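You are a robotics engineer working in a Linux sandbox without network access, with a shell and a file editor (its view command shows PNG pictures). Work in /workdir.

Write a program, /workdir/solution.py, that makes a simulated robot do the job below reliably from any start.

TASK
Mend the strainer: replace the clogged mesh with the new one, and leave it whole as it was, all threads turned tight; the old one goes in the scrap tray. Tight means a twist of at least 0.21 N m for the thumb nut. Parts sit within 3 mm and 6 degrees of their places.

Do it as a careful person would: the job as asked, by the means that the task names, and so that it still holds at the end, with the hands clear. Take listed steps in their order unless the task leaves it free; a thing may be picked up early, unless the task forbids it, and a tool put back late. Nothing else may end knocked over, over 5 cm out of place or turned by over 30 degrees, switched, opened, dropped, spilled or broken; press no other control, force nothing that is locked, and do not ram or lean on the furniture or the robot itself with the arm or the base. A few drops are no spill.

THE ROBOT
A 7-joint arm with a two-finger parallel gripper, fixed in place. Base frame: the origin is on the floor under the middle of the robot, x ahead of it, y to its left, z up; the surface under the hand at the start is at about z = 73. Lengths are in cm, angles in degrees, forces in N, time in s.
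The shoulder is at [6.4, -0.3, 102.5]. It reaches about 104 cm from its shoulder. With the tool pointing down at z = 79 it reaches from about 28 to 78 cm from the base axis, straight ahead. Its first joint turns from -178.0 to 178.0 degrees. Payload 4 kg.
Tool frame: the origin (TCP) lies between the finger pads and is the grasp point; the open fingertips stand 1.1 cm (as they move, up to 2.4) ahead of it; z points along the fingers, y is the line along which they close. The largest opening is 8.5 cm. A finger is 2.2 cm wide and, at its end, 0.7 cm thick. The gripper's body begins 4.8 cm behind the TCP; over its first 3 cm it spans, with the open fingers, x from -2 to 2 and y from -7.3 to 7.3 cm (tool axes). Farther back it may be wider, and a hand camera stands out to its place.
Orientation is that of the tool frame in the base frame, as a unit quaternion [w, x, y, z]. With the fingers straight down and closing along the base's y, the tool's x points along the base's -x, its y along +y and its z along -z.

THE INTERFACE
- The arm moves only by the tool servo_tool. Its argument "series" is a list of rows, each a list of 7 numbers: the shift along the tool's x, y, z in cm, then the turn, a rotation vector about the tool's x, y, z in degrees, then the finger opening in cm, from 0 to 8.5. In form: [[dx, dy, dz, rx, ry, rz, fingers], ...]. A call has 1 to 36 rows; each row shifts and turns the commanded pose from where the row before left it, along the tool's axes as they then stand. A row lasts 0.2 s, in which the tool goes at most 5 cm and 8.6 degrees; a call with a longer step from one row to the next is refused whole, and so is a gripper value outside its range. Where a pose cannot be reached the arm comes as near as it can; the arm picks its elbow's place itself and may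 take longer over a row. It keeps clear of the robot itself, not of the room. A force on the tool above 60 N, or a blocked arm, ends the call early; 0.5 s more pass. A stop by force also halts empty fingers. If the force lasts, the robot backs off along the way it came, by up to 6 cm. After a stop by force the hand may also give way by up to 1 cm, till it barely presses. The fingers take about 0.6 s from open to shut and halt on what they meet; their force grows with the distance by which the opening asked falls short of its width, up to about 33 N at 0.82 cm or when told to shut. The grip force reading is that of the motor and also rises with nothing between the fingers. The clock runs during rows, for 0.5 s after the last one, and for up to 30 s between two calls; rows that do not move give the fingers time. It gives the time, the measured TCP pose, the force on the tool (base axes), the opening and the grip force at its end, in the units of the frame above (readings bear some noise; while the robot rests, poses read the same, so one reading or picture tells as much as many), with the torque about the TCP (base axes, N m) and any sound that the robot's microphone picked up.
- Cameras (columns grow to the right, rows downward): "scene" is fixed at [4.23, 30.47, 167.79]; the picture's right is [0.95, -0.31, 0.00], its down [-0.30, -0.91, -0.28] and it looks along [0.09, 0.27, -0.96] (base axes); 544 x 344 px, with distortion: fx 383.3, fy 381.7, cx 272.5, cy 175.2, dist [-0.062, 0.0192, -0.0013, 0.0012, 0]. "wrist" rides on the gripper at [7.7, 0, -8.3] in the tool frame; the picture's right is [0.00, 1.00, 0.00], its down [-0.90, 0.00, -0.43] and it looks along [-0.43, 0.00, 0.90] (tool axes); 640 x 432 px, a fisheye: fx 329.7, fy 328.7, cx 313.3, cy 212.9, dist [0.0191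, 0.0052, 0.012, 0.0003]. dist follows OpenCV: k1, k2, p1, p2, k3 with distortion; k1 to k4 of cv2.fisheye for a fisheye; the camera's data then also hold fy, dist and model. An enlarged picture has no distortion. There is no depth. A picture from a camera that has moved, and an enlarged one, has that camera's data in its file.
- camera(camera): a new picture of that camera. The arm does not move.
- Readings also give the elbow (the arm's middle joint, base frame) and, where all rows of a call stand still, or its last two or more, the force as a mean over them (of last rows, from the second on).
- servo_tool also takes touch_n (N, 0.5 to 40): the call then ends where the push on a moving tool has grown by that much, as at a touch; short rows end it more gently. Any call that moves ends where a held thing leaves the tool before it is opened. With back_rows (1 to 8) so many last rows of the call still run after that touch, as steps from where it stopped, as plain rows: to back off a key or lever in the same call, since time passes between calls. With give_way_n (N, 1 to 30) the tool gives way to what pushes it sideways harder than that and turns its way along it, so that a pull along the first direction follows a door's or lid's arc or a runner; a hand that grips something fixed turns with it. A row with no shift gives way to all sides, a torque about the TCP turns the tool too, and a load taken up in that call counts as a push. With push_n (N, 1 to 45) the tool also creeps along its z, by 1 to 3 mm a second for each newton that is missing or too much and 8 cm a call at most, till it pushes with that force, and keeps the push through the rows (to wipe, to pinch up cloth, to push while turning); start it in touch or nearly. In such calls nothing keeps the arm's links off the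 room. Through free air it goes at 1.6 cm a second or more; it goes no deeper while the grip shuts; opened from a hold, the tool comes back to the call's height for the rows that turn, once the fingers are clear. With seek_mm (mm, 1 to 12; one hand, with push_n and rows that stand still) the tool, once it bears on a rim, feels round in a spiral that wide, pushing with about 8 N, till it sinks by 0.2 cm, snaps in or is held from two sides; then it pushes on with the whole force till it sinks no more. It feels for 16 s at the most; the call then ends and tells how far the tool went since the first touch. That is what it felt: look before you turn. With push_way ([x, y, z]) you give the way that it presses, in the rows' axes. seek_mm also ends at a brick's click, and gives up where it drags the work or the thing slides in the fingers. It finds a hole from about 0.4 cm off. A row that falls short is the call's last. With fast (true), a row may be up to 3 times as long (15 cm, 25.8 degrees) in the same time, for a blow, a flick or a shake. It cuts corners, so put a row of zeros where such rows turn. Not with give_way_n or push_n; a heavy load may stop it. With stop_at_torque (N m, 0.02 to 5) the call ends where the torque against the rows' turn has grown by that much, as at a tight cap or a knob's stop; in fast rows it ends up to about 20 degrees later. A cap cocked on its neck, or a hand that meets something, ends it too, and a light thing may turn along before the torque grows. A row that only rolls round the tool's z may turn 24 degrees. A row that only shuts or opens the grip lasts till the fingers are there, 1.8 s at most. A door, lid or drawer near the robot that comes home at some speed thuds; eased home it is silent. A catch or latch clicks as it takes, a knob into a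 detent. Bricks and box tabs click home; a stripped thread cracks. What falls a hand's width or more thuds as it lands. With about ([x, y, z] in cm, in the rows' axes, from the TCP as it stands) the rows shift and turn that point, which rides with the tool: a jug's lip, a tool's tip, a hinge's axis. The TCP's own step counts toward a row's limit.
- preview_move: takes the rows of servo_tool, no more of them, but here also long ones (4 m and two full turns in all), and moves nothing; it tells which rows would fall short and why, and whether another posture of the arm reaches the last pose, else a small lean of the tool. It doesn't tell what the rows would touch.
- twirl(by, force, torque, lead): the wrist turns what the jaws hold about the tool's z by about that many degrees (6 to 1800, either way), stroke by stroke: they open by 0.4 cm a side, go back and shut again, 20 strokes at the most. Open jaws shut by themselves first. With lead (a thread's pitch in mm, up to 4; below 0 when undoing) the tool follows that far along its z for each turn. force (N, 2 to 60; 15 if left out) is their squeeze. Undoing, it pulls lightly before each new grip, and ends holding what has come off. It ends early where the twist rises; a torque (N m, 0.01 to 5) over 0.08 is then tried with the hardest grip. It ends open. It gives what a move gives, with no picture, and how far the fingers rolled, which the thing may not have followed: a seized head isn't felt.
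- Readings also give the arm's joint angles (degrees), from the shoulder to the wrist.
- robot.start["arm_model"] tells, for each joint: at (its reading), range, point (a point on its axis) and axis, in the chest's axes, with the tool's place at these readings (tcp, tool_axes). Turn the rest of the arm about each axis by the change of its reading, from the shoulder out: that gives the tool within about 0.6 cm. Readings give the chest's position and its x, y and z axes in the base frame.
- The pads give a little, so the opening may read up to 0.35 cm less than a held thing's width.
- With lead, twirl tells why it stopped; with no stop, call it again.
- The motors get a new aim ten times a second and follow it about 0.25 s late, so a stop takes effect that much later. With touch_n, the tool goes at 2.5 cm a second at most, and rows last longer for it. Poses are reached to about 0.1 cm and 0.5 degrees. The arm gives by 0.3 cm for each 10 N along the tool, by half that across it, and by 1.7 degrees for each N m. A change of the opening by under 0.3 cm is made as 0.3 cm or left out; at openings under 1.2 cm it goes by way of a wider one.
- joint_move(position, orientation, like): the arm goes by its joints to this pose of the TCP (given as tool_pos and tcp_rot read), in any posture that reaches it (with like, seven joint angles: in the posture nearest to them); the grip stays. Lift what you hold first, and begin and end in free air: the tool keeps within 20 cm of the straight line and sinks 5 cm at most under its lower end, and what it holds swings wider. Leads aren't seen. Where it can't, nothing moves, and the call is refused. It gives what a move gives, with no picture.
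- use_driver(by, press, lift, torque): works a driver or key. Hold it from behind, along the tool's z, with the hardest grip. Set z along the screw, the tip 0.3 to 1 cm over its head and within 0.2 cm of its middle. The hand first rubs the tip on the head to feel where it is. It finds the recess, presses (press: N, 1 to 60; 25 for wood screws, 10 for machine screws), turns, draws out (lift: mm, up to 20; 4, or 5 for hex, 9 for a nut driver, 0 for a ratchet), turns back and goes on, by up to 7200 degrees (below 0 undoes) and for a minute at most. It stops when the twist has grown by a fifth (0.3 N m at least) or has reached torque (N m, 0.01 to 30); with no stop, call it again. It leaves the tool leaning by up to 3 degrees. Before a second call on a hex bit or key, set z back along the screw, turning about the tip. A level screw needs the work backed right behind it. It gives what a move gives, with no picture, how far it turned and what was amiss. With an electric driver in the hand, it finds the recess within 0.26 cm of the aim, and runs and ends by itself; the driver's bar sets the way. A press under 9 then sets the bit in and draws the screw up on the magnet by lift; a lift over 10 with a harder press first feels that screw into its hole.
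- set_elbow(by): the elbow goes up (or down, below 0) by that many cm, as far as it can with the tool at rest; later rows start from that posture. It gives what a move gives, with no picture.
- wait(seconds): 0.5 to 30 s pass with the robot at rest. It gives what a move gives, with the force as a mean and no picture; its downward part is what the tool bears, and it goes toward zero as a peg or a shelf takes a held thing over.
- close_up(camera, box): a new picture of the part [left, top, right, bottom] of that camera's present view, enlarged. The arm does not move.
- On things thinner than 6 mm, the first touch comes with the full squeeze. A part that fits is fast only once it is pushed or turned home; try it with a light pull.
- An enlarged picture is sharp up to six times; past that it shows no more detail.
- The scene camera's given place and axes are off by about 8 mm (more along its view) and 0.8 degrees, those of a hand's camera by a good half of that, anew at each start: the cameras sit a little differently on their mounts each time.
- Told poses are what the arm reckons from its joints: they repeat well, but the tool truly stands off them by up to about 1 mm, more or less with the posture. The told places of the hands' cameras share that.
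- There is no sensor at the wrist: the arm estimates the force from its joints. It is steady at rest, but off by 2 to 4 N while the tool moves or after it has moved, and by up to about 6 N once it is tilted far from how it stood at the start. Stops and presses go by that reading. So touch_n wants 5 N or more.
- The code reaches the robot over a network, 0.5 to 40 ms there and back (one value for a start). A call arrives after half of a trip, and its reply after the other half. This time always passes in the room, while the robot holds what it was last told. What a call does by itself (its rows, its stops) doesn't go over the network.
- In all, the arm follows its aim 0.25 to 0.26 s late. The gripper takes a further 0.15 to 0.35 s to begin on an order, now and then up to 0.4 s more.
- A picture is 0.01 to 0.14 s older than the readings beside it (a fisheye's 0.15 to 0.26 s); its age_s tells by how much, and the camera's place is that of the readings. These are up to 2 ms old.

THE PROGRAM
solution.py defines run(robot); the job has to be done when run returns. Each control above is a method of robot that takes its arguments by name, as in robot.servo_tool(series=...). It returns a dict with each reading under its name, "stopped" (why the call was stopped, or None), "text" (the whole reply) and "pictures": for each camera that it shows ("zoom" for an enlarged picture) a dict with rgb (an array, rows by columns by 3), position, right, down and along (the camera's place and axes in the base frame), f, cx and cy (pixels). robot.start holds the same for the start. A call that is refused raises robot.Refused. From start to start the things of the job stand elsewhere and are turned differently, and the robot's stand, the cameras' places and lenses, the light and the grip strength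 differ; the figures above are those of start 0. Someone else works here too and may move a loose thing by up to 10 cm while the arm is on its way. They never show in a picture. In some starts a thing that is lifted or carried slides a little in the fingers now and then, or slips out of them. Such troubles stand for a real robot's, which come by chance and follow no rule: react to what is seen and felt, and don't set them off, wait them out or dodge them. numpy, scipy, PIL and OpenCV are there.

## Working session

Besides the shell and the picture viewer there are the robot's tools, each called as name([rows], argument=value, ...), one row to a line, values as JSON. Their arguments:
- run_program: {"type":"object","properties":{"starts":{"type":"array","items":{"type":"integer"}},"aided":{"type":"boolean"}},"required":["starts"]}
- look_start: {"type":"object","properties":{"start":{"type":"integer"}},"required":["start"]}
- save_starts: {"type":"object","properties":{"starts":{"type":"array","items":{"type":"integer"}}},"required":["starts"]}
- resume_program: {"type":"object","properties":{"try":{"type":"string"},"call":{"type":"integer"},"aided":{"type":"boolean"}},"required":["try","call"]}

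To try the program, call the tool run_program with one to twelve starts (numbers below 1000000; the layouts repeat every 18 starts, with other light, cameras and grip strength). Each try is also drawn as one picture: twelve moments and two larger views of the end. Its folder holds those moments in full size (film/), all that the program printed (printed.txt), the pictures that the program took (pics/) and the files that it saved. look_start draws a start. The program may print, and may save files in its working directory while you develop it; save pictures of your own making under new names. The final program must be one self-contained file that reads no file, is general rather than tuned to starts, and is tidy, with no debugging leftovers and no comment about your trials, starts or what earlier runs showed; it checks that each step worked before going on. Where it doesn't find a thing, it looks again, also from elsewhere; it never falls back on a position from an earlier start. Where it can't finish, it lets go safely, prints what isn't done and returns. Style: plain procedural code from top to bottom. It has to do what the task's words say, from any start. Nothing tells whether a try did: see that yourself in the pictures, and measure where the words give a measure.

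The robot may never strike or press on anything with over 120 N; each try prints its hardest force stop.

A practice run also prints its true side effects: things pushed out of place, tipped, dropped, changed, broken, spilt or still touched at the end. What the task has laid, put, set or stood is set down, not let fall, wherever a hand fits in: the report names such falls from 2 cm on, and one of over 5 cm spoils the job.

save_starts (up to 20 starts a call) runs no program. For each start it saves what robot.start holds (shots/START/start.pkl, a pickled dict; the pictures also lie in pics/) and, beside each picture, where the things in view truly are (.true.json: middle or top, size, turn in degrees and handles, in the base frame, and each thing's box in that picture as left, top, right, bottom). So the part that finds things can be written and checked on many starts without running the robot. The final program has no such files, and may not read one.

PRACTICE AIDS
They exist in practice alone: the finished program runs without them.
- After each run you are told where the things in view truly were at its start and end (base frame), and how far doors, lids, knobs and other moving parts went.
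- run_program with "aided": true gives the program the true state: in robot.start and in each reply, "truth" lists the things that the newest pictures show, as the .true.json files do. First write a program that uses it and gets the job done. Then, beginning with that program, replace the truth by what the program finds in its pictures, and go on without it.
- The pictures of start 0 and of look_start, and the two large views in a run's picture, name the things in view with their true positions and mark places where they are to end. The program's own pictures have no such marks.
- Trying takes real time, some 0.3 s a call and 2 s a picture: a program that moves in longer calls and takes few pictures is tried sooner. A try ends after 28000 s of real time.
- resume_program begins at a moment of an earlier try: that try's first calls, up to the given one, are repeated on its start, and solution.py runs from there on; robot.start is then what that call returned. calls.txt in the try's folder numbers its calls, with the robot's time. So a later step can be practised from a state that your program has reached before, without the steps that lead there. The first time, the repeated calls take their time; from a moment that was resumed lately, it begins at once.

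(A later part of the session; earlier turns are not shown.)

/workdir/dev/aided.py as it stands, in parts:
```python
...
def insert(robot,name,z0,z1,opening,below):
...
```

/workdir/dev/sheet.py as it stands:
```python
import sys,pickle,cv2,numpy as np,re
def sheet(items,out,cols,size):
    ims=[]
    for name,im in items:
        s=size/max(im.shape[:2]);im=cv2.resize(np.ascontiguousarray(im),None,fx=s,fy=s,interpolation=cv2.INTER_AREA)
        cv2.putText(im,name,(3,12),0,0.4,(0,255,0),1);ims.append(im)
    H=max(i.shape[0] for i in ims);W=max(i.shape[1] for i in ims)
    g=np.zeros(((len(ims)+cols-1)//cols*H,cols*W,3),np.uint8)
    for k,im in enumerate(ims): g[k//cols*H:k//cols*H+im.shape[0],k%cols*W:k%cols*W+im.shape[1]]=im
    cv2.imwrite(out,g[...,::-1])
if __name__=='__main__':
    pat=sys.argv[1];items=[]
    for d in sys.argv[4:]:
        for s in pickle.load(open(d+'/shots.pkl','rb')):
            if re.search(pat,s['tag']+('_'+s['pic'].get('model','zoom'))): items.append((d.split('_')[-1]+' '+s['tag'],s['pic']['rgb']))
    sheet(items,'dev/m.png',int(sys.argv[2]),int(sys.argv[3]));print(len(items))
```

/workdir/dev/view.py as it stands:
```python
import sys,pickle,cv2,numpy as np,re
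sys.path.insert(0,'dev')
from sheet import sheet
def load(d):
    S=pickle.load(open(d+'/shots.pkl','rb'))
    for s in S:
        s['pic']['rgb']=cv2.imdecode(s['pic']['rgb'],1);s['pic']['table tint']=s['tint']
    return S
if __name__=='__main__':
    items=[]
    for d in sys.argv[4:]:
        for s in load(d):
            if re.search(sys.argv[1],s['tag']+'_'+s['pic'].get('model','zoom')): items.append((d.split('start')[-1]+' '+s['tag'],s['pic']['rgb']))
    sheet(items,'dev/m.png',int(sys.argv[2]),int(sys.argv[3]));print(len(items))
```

View /workdir/dev/m1.png

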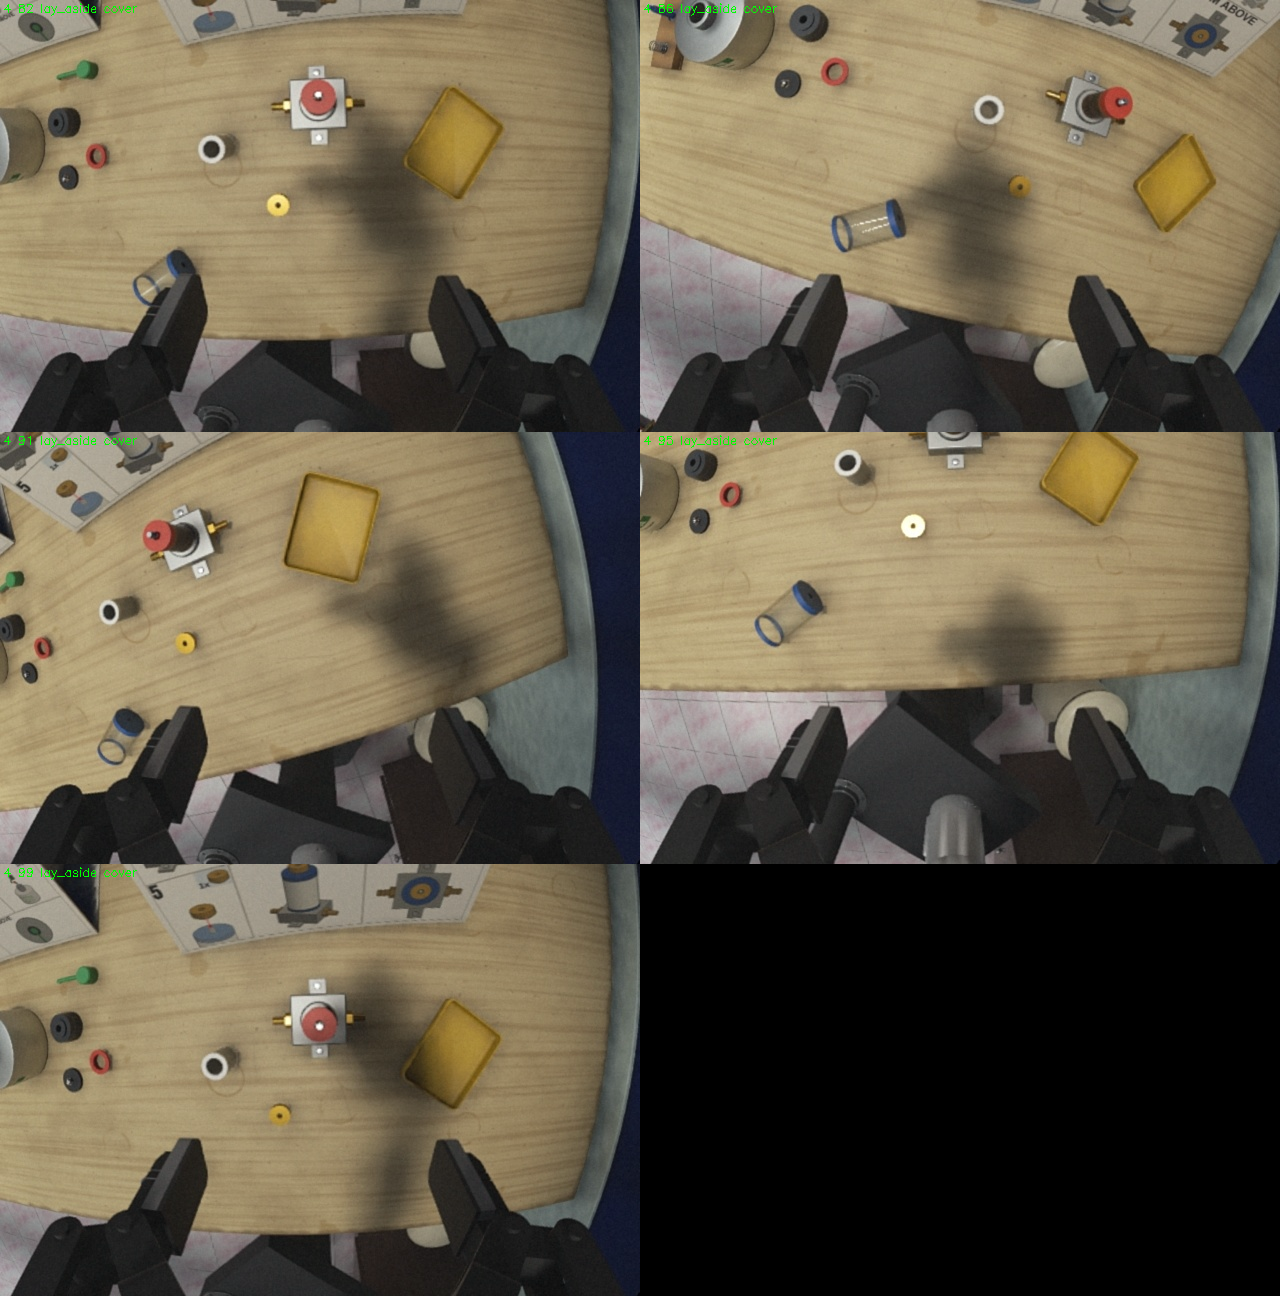

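View /workdir/dev/m.png

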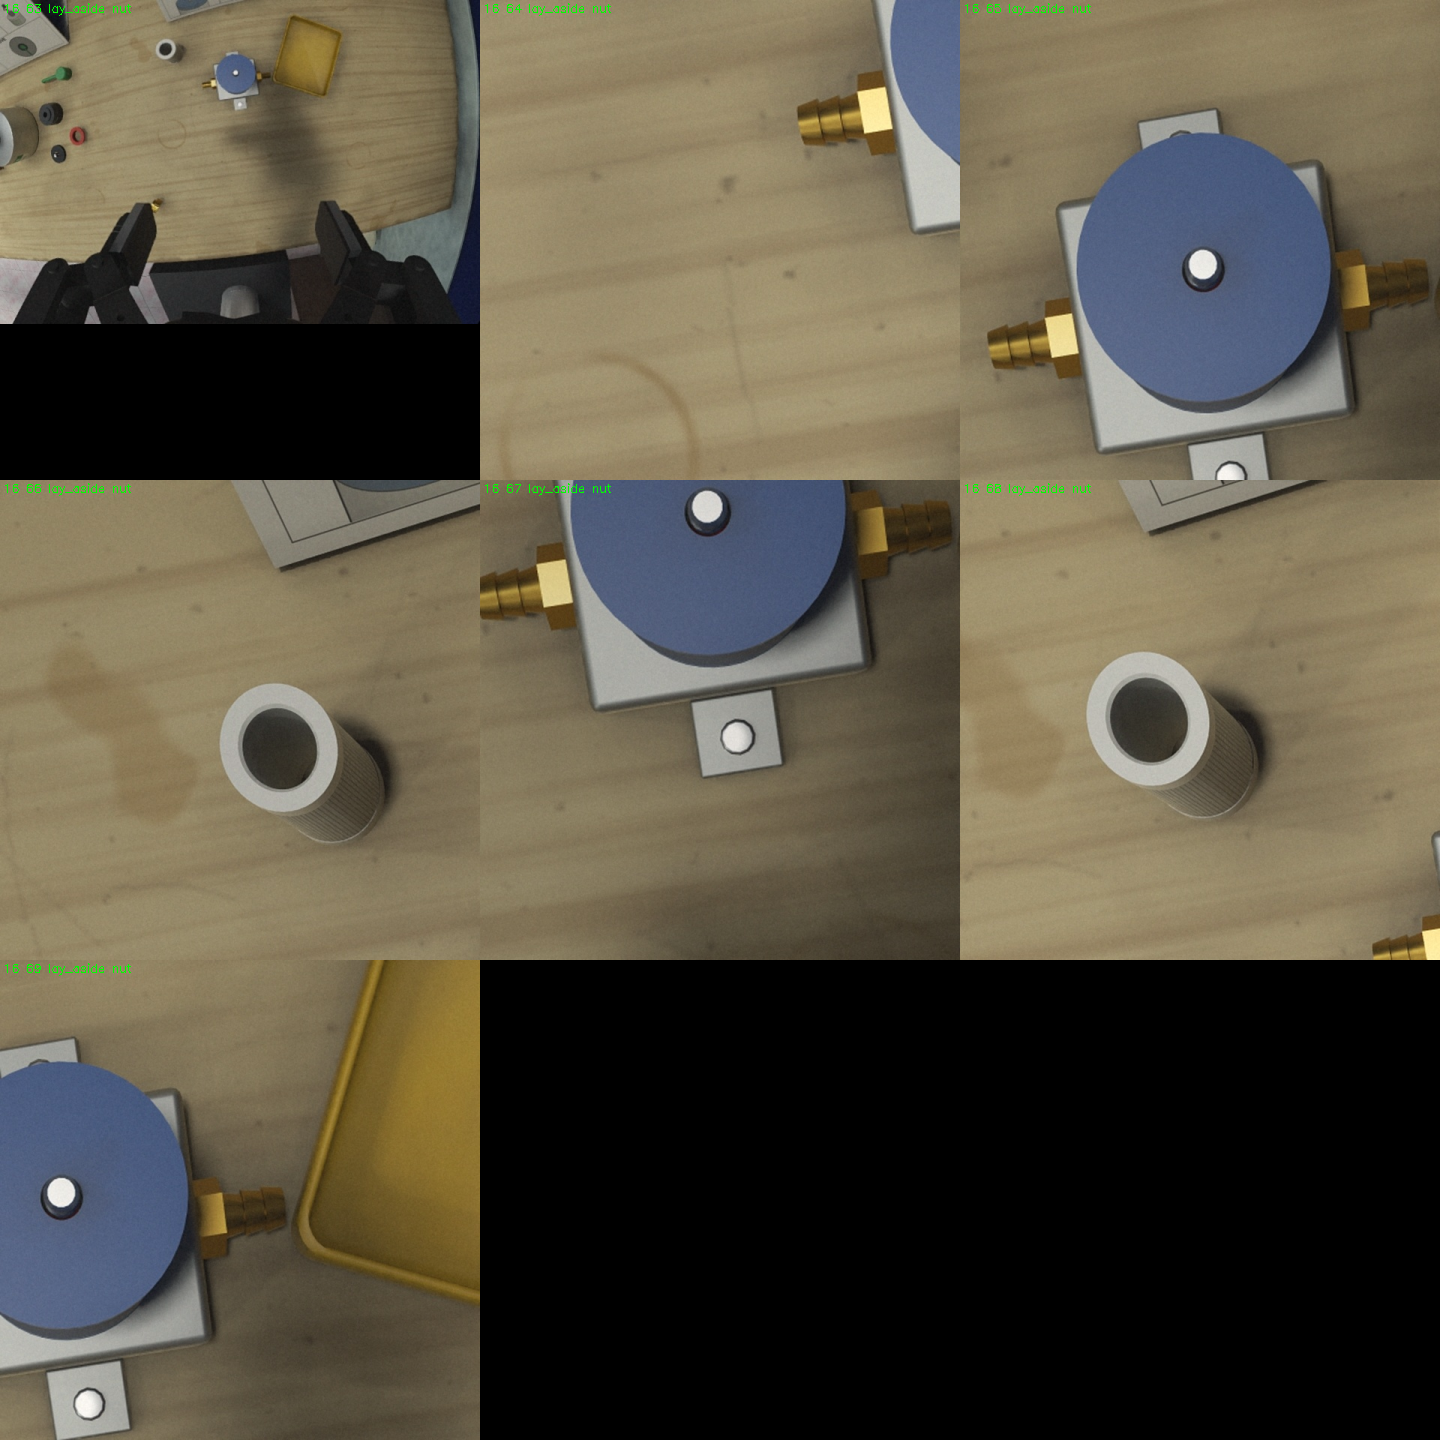

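```bash
cd /workdir && grep -o 'N\[[^ ]*' runs/012_start8/log.txt | uniq | tail -22 | tr '\n' ' '; python - <<'E'
import sys;sys.path.insert(0,'dev')
from view import *
from main import *
it=[]
for s in load('runs/012_start8'):
    n=int(s['tag'].split()[0])
    if n>228 and 'model' not in s['pic']: it.append((s['tag'],s['pic']['rgb']))
it=it[-6:]
for s in load('runs/012_start8'):
    n=int(s['tag'].split()[0])
    if 218<n<228 and 'model' not in s['pic']: it.append((s['tag'],s['pic']['rgb']))
sheet(it,'dev/m.png',4,400)
im=cv2.imread('shots/5/pics/000_scene.png')
E
ls pics start0/pics runs/00[2-4]*/pics | head -60
```

```text
N[62.1,-7.0,86.7]/-72.0/0 N[62.1,-7.0,86.9]/-63.0/0 N[62.1,-7.0,87.3]/-63.0/0 N[62.0,-7.0,88.6]/-63.0/1 N[47.7,-12.5,88.6]/-72.0/0 N[47.8,-12.6,77.9]/-72.0/1 N[47.8,-12.5,73.8]/-72.0/1 N[47.8,-12.5,73.8]/-72.0/0 N[47.8,-12.4,73.8]/-72.0/0 N[47.8,-16.8,73.8]/66.0/180 N[47.8,-16.8,73.8]/65.0/180 N[47.7,-16.7,88.7]/65.0/179 N[62.1,-6.9,88.9]/80.0/180 N[62.0,-6.9,88.7]/-140.0/180 N[62.0,-6.9,88.4]/-140.0/179 N[62.0,-6.9,88.0]/-140.0/179 N[62.1,-6.9,87.0]/-143.0/180 N[62.1,-7.0,86.8]/-13.0/180 N[62.1,-7.0,86.8]/-64.0/180 N[62.1,-7.0,86.5]/107.0/180 N[62.1,-7.0,86.2]/-84.0/180 N[62.1,-7.0,86.1]/-170.0/180 pics:

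runs/002_start10/pics:
000_scene.json
000_scene.png
000_wrist.json
000_wrist.png
001_zoom.json
001_zoom.png
002_zoom.json
002_zoom.png
004_wrist.json
004_wrist.png
006_wrist.json
006_wrist.png
007_zoom.json
007_zoom.png
011_wrist.json
011_wrist.png

runs/003_start10/pics:
000_scene.json
000_scene.png
000_wrist.json
000_wrist.png
001_zoom.json
001_zoom.png
002_zoom.json
002_zoom.png
006_wrist.json
006_wrist.png
007_zoom.json
007_zoom.png
010_wrist.json
010_wrist.png
011_zoom.json
011_zoom.png
014_wrist.json
014_wrist.png
015_zoom.json
015_zoom.png
018_wrist.json
018_wrist.png
019_zoom.json
019_zoom.png
022_wrist.json
022_wrist.png
023_zoom.json
023_zoom.png

runs/004_start10/pics:
026_wrist.json
026_wrist.png
027_zoom.json
027_zoom.png
029_wrist.json
029_wrist.png
030_zoom.json
030_zoom.png
032_wrist.json
```

View /workdir/dev/m.png

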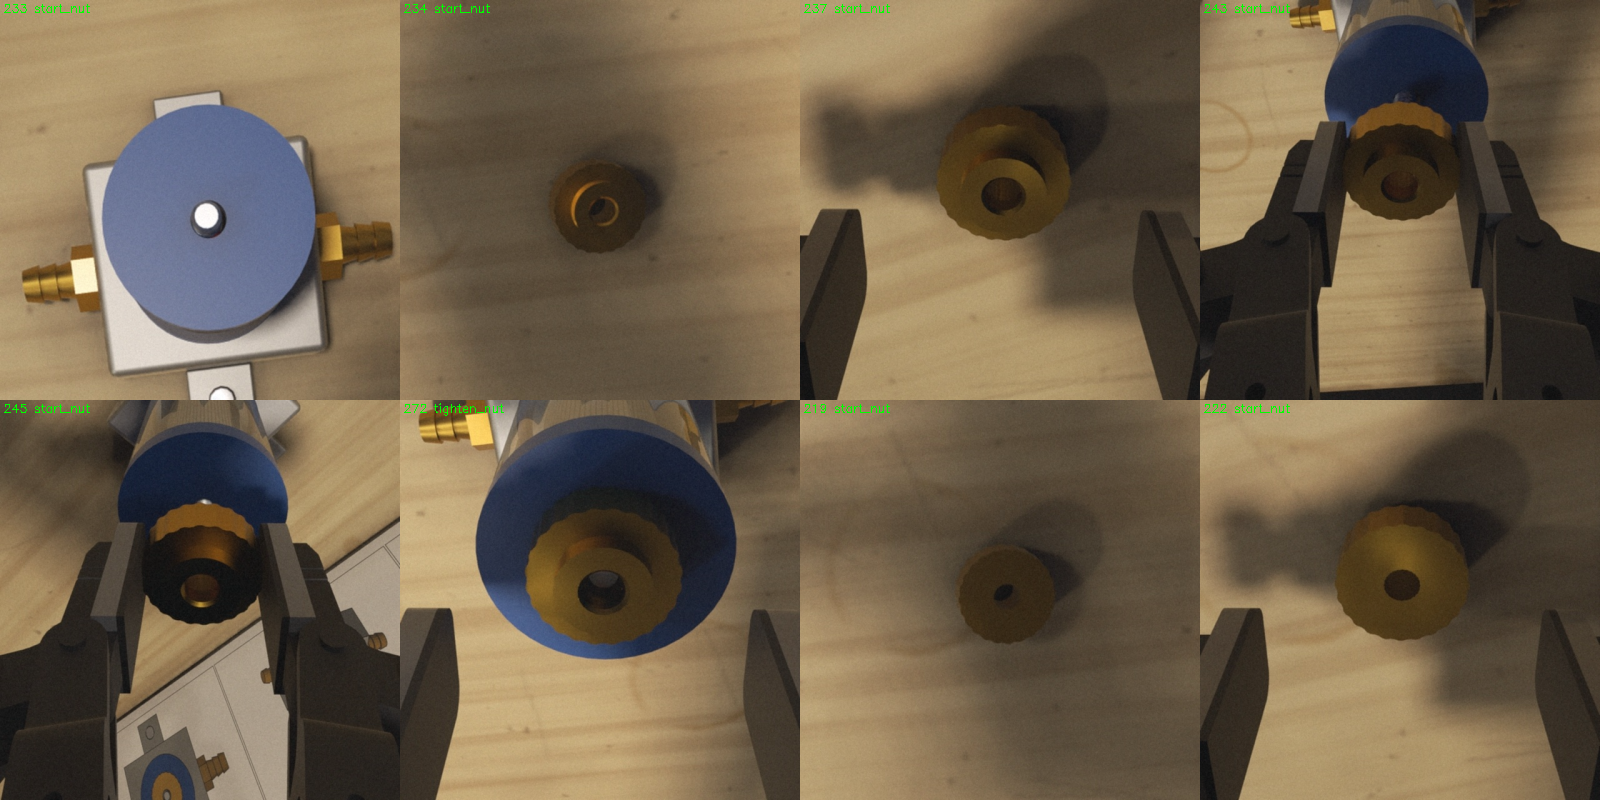

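```bash
cd /workdir; ls; ls dev runs | head -100; sed -n 1,330p dev/main.py
```

```text
__pycache__
dev
pics
runs
shots
solution.py
start0
dev:
aided.py
build.sh
col.py
col2.py
ed.py
explore_head.py
lg.sh
lib.py
lt.sh
m.png
m1.png
main.py
mont.py
pp.py
sheet.py
sheet0.png
sheet1.png
t_cal.py
t_near.py
t_near2.py
t_near3.py
t_near4.py
t_scene.py
trace.py
view.py
vis.py

runs:
002_start10
003_start10
004_start10
005_start10
006_start10
007_start10
008_start10
009_start0
009_start1
009_start2
009_start3
009_start4
009_start5
010_start0
011_start2
011_start7
012_start1
012_start10
012_start11
012_start13
012_start14
012_start16
012_start17
012_start4
012_start5
012_start6
012_start8
012_start9
"""Replaces the strainer's clogged mesh. Lengths are in cm, angles in degrees.

The strainer is a stack on a stud: mesh, retainer, cover, thumb nut. A part's place is the middle
of its top. The hand's pose is a position, a yaw about the vertical and a lean about the line
along which the fingers close; its roll is the yaw counted from the direction of the arm.
"""
from collections import namedtuple
from types import SimpleNamespace

import cv2
import numpy as np
from scipy.optimize import least_squares
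from scipy.spatial.transform import Rotation

# rims: depths of the visible edges under the top; seat: the top over the table when assembled;
# grip: the TCP over the top; squeeze: the opening asked for; colour: ranges of redness and
# blueness, counted from those of the table.
Part = namedtuple("Part", "radius bore height rims seat grip squeeze colour")
PARTS = {
    "nut": Part(1.57, 0.42, 1.6, (1.2,), 13.95, 1.05, 0.0, (-0.4, 0.4, -3.0, 0.45)),
    "cover": Part(2.8, 0.47, 9.35, (0.95,), 12.35, -0.3, 0.0, (-3.0, 0.0, 0.35, 3.0)),
    "retainer": Part(1.9, 0.54, 1.4, (1.4,), 11.4, 1.2, 0.0, (0.18, 3.0, -0.3, 0.6)),
    "old mesh": Part(1.8, 1.22, 6.2, (0.7, 6.2), 10.0, 0.0, 3.2, (-0.03, 0.4, -3.0, 0.15)),
    "new mesh": Part(1.8, 1.22, 6.2, (0.7, 6.2), 10.0, 0.0, 3.2, (-0.3, 0.03, 0.1, 0.5)),
}
TABLE_GUESS = 73.0
STUD_TOP = 13.25
BASE_RADIUS, BASE_HEIGHT = 6.5, 3.0
TRAY_SIZE, TRAY_FLOOR = np.array([11.0, 14.0]), 0.4
PITCH = 0.125
TIGHT = 0.35

WRIST_LENGTH, ARM_REACH = 30.95, 72.3
ROLLS = np.arange(-150, 151, 15.0)
FINGERTIPS = 2.2
HOVER = 4.0
CELL = 0.5
UP = np.array([0.0, 0.0, 1.0])


class Setback(Exception):
    """A step did not work."""


def unit(v):
    return v / (np.linalg.norm(v, axis=-1, keepdims=True) + 1e-9)


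def grid(*ranges):
    return np.stack(np.meshgrid(*ranges, indexing="ij"), -1).reshape(-1, len(ranges))


def square(span, step):
    steps = np.arange(-span, span + step / 2, step)
    return grid(steps, steps, [0.0])


def circle(radius, count=16):
    angle = np.linspace(0, 2 * np.pi, count, endpoint=False)
    return radius * np.stack([np.cos(angle), np.sin(angle), 0 * angle], -1)


def at_height(point, z):
    return np.array([point[0], point[1], z])


def apart(a, b):
    """Horizontal distance."""
    return np.linalg.norm((a - b)[..., :2], axis=-1)


# ---------------------------------------------------------------------------- pictures

def corrected(picture, error):
    """The picture with its camera's data corrected by a shift, a turn and a percentage of scale."""
    axes = np.array([picture["right"], picture["down"], picture["along"]], float).T
    view = dict(picture)
    view["eye"] = picture["position"] + axes @ error[:3]
    view["axes"] = axes @ Rotation.from_rotvec(error[3:6], degrees=True).as_matrix()
    view["focal"] = np.array([picture["f"], picture.get("fy", picture["f"])]) * (1 + error[6] / 100)
    return view


def project(view, points):
    """Pixels of points given in the base frame."""
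    x, y, z = np.moveaxis((points - view["eye"]) @ view["axes"], -1, 0)
    if view.get("model") == "fisheye":
        r = np.hypot(x, y) + 1e-9
        angle = np.arctan2(r, z)
        gain = angle * np.polyval([*view["dist"][::-1], 1.0], angle**2) / r
        a, b = x * gain, y * gain
    else:
        a, b = x / np.maximum(z, 1e-3), y / np.maximum(z, 1e-3)
        if view.get("model") == "radial":
            k1, k2, p1, p2, k3 = view["dist"]
            r2 = np.minimum(a * a + b * b, 1.5)
            gain = 1 + r2 * (k1 + r2 * (k2 + r2 * k3))
            a, b = (a * gain + 2 * p1 * a * b + p2 * (r2 + 2 * a * a),
                    b * gain + 2 * p2 * a * b + p1 * (r2 + 2 * b * b))
    return np.stack([a, b], -1) * view["focal"] + [view["cx"], view["cy"]]


def pixels_per_cm(view, point):
    return view["f"] / np.linalg.norm(point - view["eye"], axis=-1)


def sample(image, pixels):
    """The image's values at pixels, zero outside it."""
    flat = pixels.reshape(-1, 2).astype(np.float32)
    sheet = np.pad(flat, ((0, -len(flat) % 1024), (0, 0))).reshape(-1, 1024, 2)
    values = cv2.remap(image, sheet, None, cv2.INTER_LINEAR).reshape(-1, *image.shape[2:])
    return values[:len(flat)].reshape(*pixels.shape[:-1], *image.shape[2:])


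def tints(view):
    """Redness, blueness and brightness of each pixel, on a log scale."""
    smooth = cv2.GaussianBlur(view["rgb"].astype(np.float32), (0, 0), 1.0)
    red, green, blue = np.moveaxis(np.log(smooth + 6), -1, 0)
    return np.dstack([red - green, blue - green, green])


def table_tint(view):
    """Redness and blueness of the wood that fills most of a picture."""
    values = tints(view).reshape(-1, 3)
    warm = values[(values[:, 0] > -0.02) & (values[:, 1] < -0.12) & (values[:, 2] > 3.5)]
    values = warm if len(warm) > 1000 else values
    tint = np.median(values, 0)
    for _ in range(3):
        nearest = np.argsort(np.abs(values - tint) @ [2, 1, 0])[:len(values) // 2]
        tint = np.median(values[nearest], 0)
    return tint * [1, 1, 0]


def tints_at(view, points):
    return np.moveaxis(sample(tints(view), project(view, points)) - view["table tint"], -1, 0)


def surfaces(view, points):
    """Which points look like the bare table, and which like the yellow tray."""
    red, blue, bright = tints_at(view, points)
    bare = (np.abs(red) < 0.07) & (blue > -0.15) & (blue < 0.15) & (bright > 3.2)
    yellow = (red > -0.06) & (red < 0.3) & (blue < -0.22) & (bright > 2.5)
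    return bare, yellow


def colour_shares(view, name, tops):
    """The share of each top that has the part's colour."""
    part = PARTS[name]
    ring = circle((part.radius + max(part.bore, 0.6 * part.radius)) / 2, 12)
    red, blue, bright = tints_at(view, tops[:, None] + ring)
    low_red, high_red, low_blue, high_blue = part.colour
    fits = (red > low_red) & (red < high_red) & (blue > low_blue) & (blue < high_blue)
    return (fits & (bright > 1)).mean(1)


def outline(name, tops, axes, eye, count):
    """Points, tangents and visibility of a part's edges, for each of its poses."""
    radius, bore, _, rims = PARTS[name][:4]
    sight = eye - tops
    above = (sight * axes).sum(-1, keepdims=True)
    near = sight - above * axes
    away = np.linalg.norm(near, axis=-1, keepdims=True) + 1e-6
    near, side = unit(near)[:, None], unit(np.cross(axes, near))[:, None]
    tops, axes = tops[:, None], axes[:, None]
    points, tangents, seen = [], [], []
    rings = [(radius, 0, count, 180), (bore, 0, count // 2 if bore > 1 else count // 4, 180)]
    for r, depth, n, span in rings + [(radius, d, count // 4, 65) for d in rims]:
        angle = np.radians(span * ((np.arange(n) + 0.5) / n * 2 - 1))
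        cos, sin = np.cos(angle)[:, None], np.sin(angle)[:, None]
        points.append(tops - depth * axes + r * (cos * near + sin * side))
        tangents.append(cos * side - sin * near)
        facing = (away * cos.T > 1.3 * radius) & (r == radius)
        seen.append(facing | ((above > 0.3 * away) & (depth == 0)))
    depth = np.linspace(0.15, 0.85, int(count * rims[-1] / 24))[:, None] * rims[-1]
    cos = np.minimum(radius / away, 1)[:, None]
    for sign in (-1, 1):
        flank = radius * (cos * near + sign * np.sqrt(1 - cos**2) * side)
        points.append(tops - depth * axes + flank)
        tangents.append(axes + 0 * depth)
        seen.append(np.repeat(away > 1.3 * radius, len(depth), 1))
    return np.concatenate(points, 1), np.concatenate(tangents, 1), np.concatenate(seen, 1)


def image_normals(view, points, tangents):
    pixels = project(view, points)
    along = unit(project(view, points + 0.05 * tangents) - pixels)
    return pixels, along[..., ::-1] * [1, -1]


def log_image(view, blur):
    return cv2.GaussianBlur(np.log(view["rgb"].astype(np.float32) + 25), (0, 0), blur)


def edge_scores(view, name, tops, axes, step):
    """How well each pose of a part, a step apart, explains the picture's edges: about 0 to 1."""
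    blur = max(0.9, 0.5 * step * pixels_per_cm(view, tops.mean(0)))
    image = log_image(view, blur)
    gx, gy = cv2.Sobel(image, -1, 1, 0) * blur / 3.2, cv2.Sobel(image, -1, 0, 1) * blur / 3.2
    total = (gx * gx + gy * gy).sum(2) + 0.12**2
    field = np.dstack([(gx * gx - gy * gy).sum(2) / total, 2 * (gx * gy).sum(2) / total])
    scores = []
    for first in range(0, len(tops), 4000):
        batch = slice(first, first + 4000)
        points, tangents, seen = outline(name, tops[batch], axes[batch], view["eye"], 32)
        pixels, normals = image_normals(view, points, tangents)
        edge, nx, ny = sample(field, pixels), normals[..., 0], normals[..., 1]
        match = edge[..., 0] * (nx * nx - ny * ny) + edge[..., 1] * 2 * nx * ny
        scores.append((match * seen).sum(1) / np.maximum(seen.sum(1), 1))
    return np.concatenate(scores)


def likely_places(view, name, centre, span):
    """The likeliest places of an upright part within a span of a point, and at its height."""
    tops = centre + square(span, 0.25)
    shares = colour_shares(view, name, tops)
    tops, shares = tops[shares > 0.5], shares[shares > 0.5]
    places = []
    if len(tops):
        scores = edge_scores(view, name, tops, 0 * tops + UP, 0.25) * shares
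        scores *= 1 - 0.01 * apart(tops, centre)
        while len(places) < 4 and scores.max() > 0.1:
            places.append(tops[scores.argmax()])
            scores[apart(tops, places[-1]) < 2.5] = 0
    return places


def trace_edges(view, name, top, axis, width):
    """Outline points of a posed part, and the nearest clear edge across each within a width."""
    points, tangents, seen = outline(name, top[None], axis[None], view["eye"], 120)
    points, tangents = points[seen], tangents[seen]
    pixels, normals = image_normals(view, points, tangents)
    offsets = np.linspace(-1, 1, 41)
    across = normals[:, None]
    line = pixels[:, None] + offsets[:, None] * width * pixels_per_cm(view, top) * across
    image = log_image(view, 1.3)
    contrast = np.linalg.norm(sample(image, line + 2 * across) - sample(image, line - 2 * across),
                              axis=-1)
    peaks = (contrast[:, 1:-1] >= np.maximum(contrast[:, :-2], contrast[:, 2:]))
    weights = (np.sqrt(contrast) * np.exp(-0.5 * offsets**2))[:, 1:-1] * peaks
    rows, best = np.arange(len(points)), weights.argmax(1) + 1
    size = np.array(view["rgb"].shape[1::-1])
    found = peaks.any(1) & (contrast[rows, best] > 0.04)
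    found &= ((line > 3) & (line < size - 4)).all((1, 2))
    return points[found], line[rows, best][found], normals[found], len(points)


def edge_misses(view, points, pixels, normals):
    """Distances in cm between projected points and their edges."""
    return ((project(view, points) - pixels) * normals).sum(-1) / pixels_per_cm(view, points)


def softened(misses):
    return np.sign(misses) * np.sqrt(np.log1p((misses / 0.03)**2))


def fit_part(view, name, tops, axes, step, frame, freedom):
    """The best of the given poses, refined by up to so many cm and degrees in the frame's axes.

    Returns the top, the axis and the share of the outline that lies on edges."""
    best = edge_scores(view, name, tops, axes, step).argmax()

    def posed(change):
        turn = Rotation.from_rotvec(frame @ (change * freedom)[3:], degrees=True)
        return tops[best] + frame @ (change * freedom)[:3], turn

    def misses(change):
        top, turn = posed(change)
        return edge_misses(view, top + turn.apply(local), pixels, normals)

    change = np.zeros(6)
    for width in (0.25, 0.15, 0.1):
        top, turn = posed(change)
        points, pixels, normals, total = trace_edges(view, name, top, turn.apply(axes[best]), width)
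        if len(points) < 10:
            return tops[best], axes[best], 0.0
        local = turn.inv().apply(points - top)
        change = least_squares(lambda d: np.r_[softened(misses(d)), 3 * d], change, max_nfev=25).x
    top, turn = posed(change)
    return top, turn.apply(axes[best]), (np.abs(misses(change)) < 0.04).sum() / total


def fit_upright(view, name, top, span, rise):
    """An upright part within a span of its expected top and a rise of its expected height."""
    steps = np.arange(-span, span + 0.01, 0.12)
    tops = top + grid(steps, steps, np.linspace(-rise, rise, 1 + 2 * int(rise / 0.4)))
    top, _, support = fit_part(view, name, tops, 0 * tops + UP, 0.12, np.eye(3),
                               np.array([1, 1, min(rise, 1), 0.01, 0.01, 0]))
    return top, support * (colour_shares(view, name, top[None])[0] > 0.4)


def solve_camera(sightings, top):
    """The hand camera's errors and the cover's top at a given height, from the cover's edges."""
    def misses(d):
        centre = top + [d[7], d[8], 0]
        return np.concatenate([edge_misses(corrected(picture, d[:7]), centre + rim, pixels, normals)
                               for picture, rim, pixels, normals in sightings])

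    priors = np.array([4, 4, 3, 5, 5, 5, 2, 0, 0])
    d = least_squares(lambda d: np.r_[misses(d) / 0.1, priors * d], np.zeros(9)).x
    d = least_squares(lambda d: np.r_[softened(misses(d)), priors * d], d).x
    return d[:7], top + [d[7], d[8], 0], np.mean(np.abs(misses(d)) < 0.04)


# ---------------------------------------------------------------------------- the arm

def orientation(yaw, lean):
    return Rotation.from_euler("ZY", [yaw, 180 + lean], degrees=True).as_matrix()


def yaw_at(job, point, roll):
    x, y, _ = point - job.shoulder
    return np.degrees(np.arctan2(y, x)) + 180 + roll


def outward(job, point):
    return unit(at_height(point - job.shoulder, 0))


def overreach(job, position, rotation):
    """By how much a pose lies beyond the arm's easy reach."""
    wrist = position - WRIST_LENGTH * rotation[:, 2]
    return max(np.linalg.norm(wrist - job.shoulder) - ARM_REACH, 0)


def note(job, reading):
    """Takes in a reading, and tells why its call was stopped."""
    w, x, y, z = reading["tcp_rot"]
    job.reading = reading
    job.position = np.array(reading["tool_pos"], float)
    job.rotation = Rotation.from_quat([x, y, z, w]).as_matrix()
```

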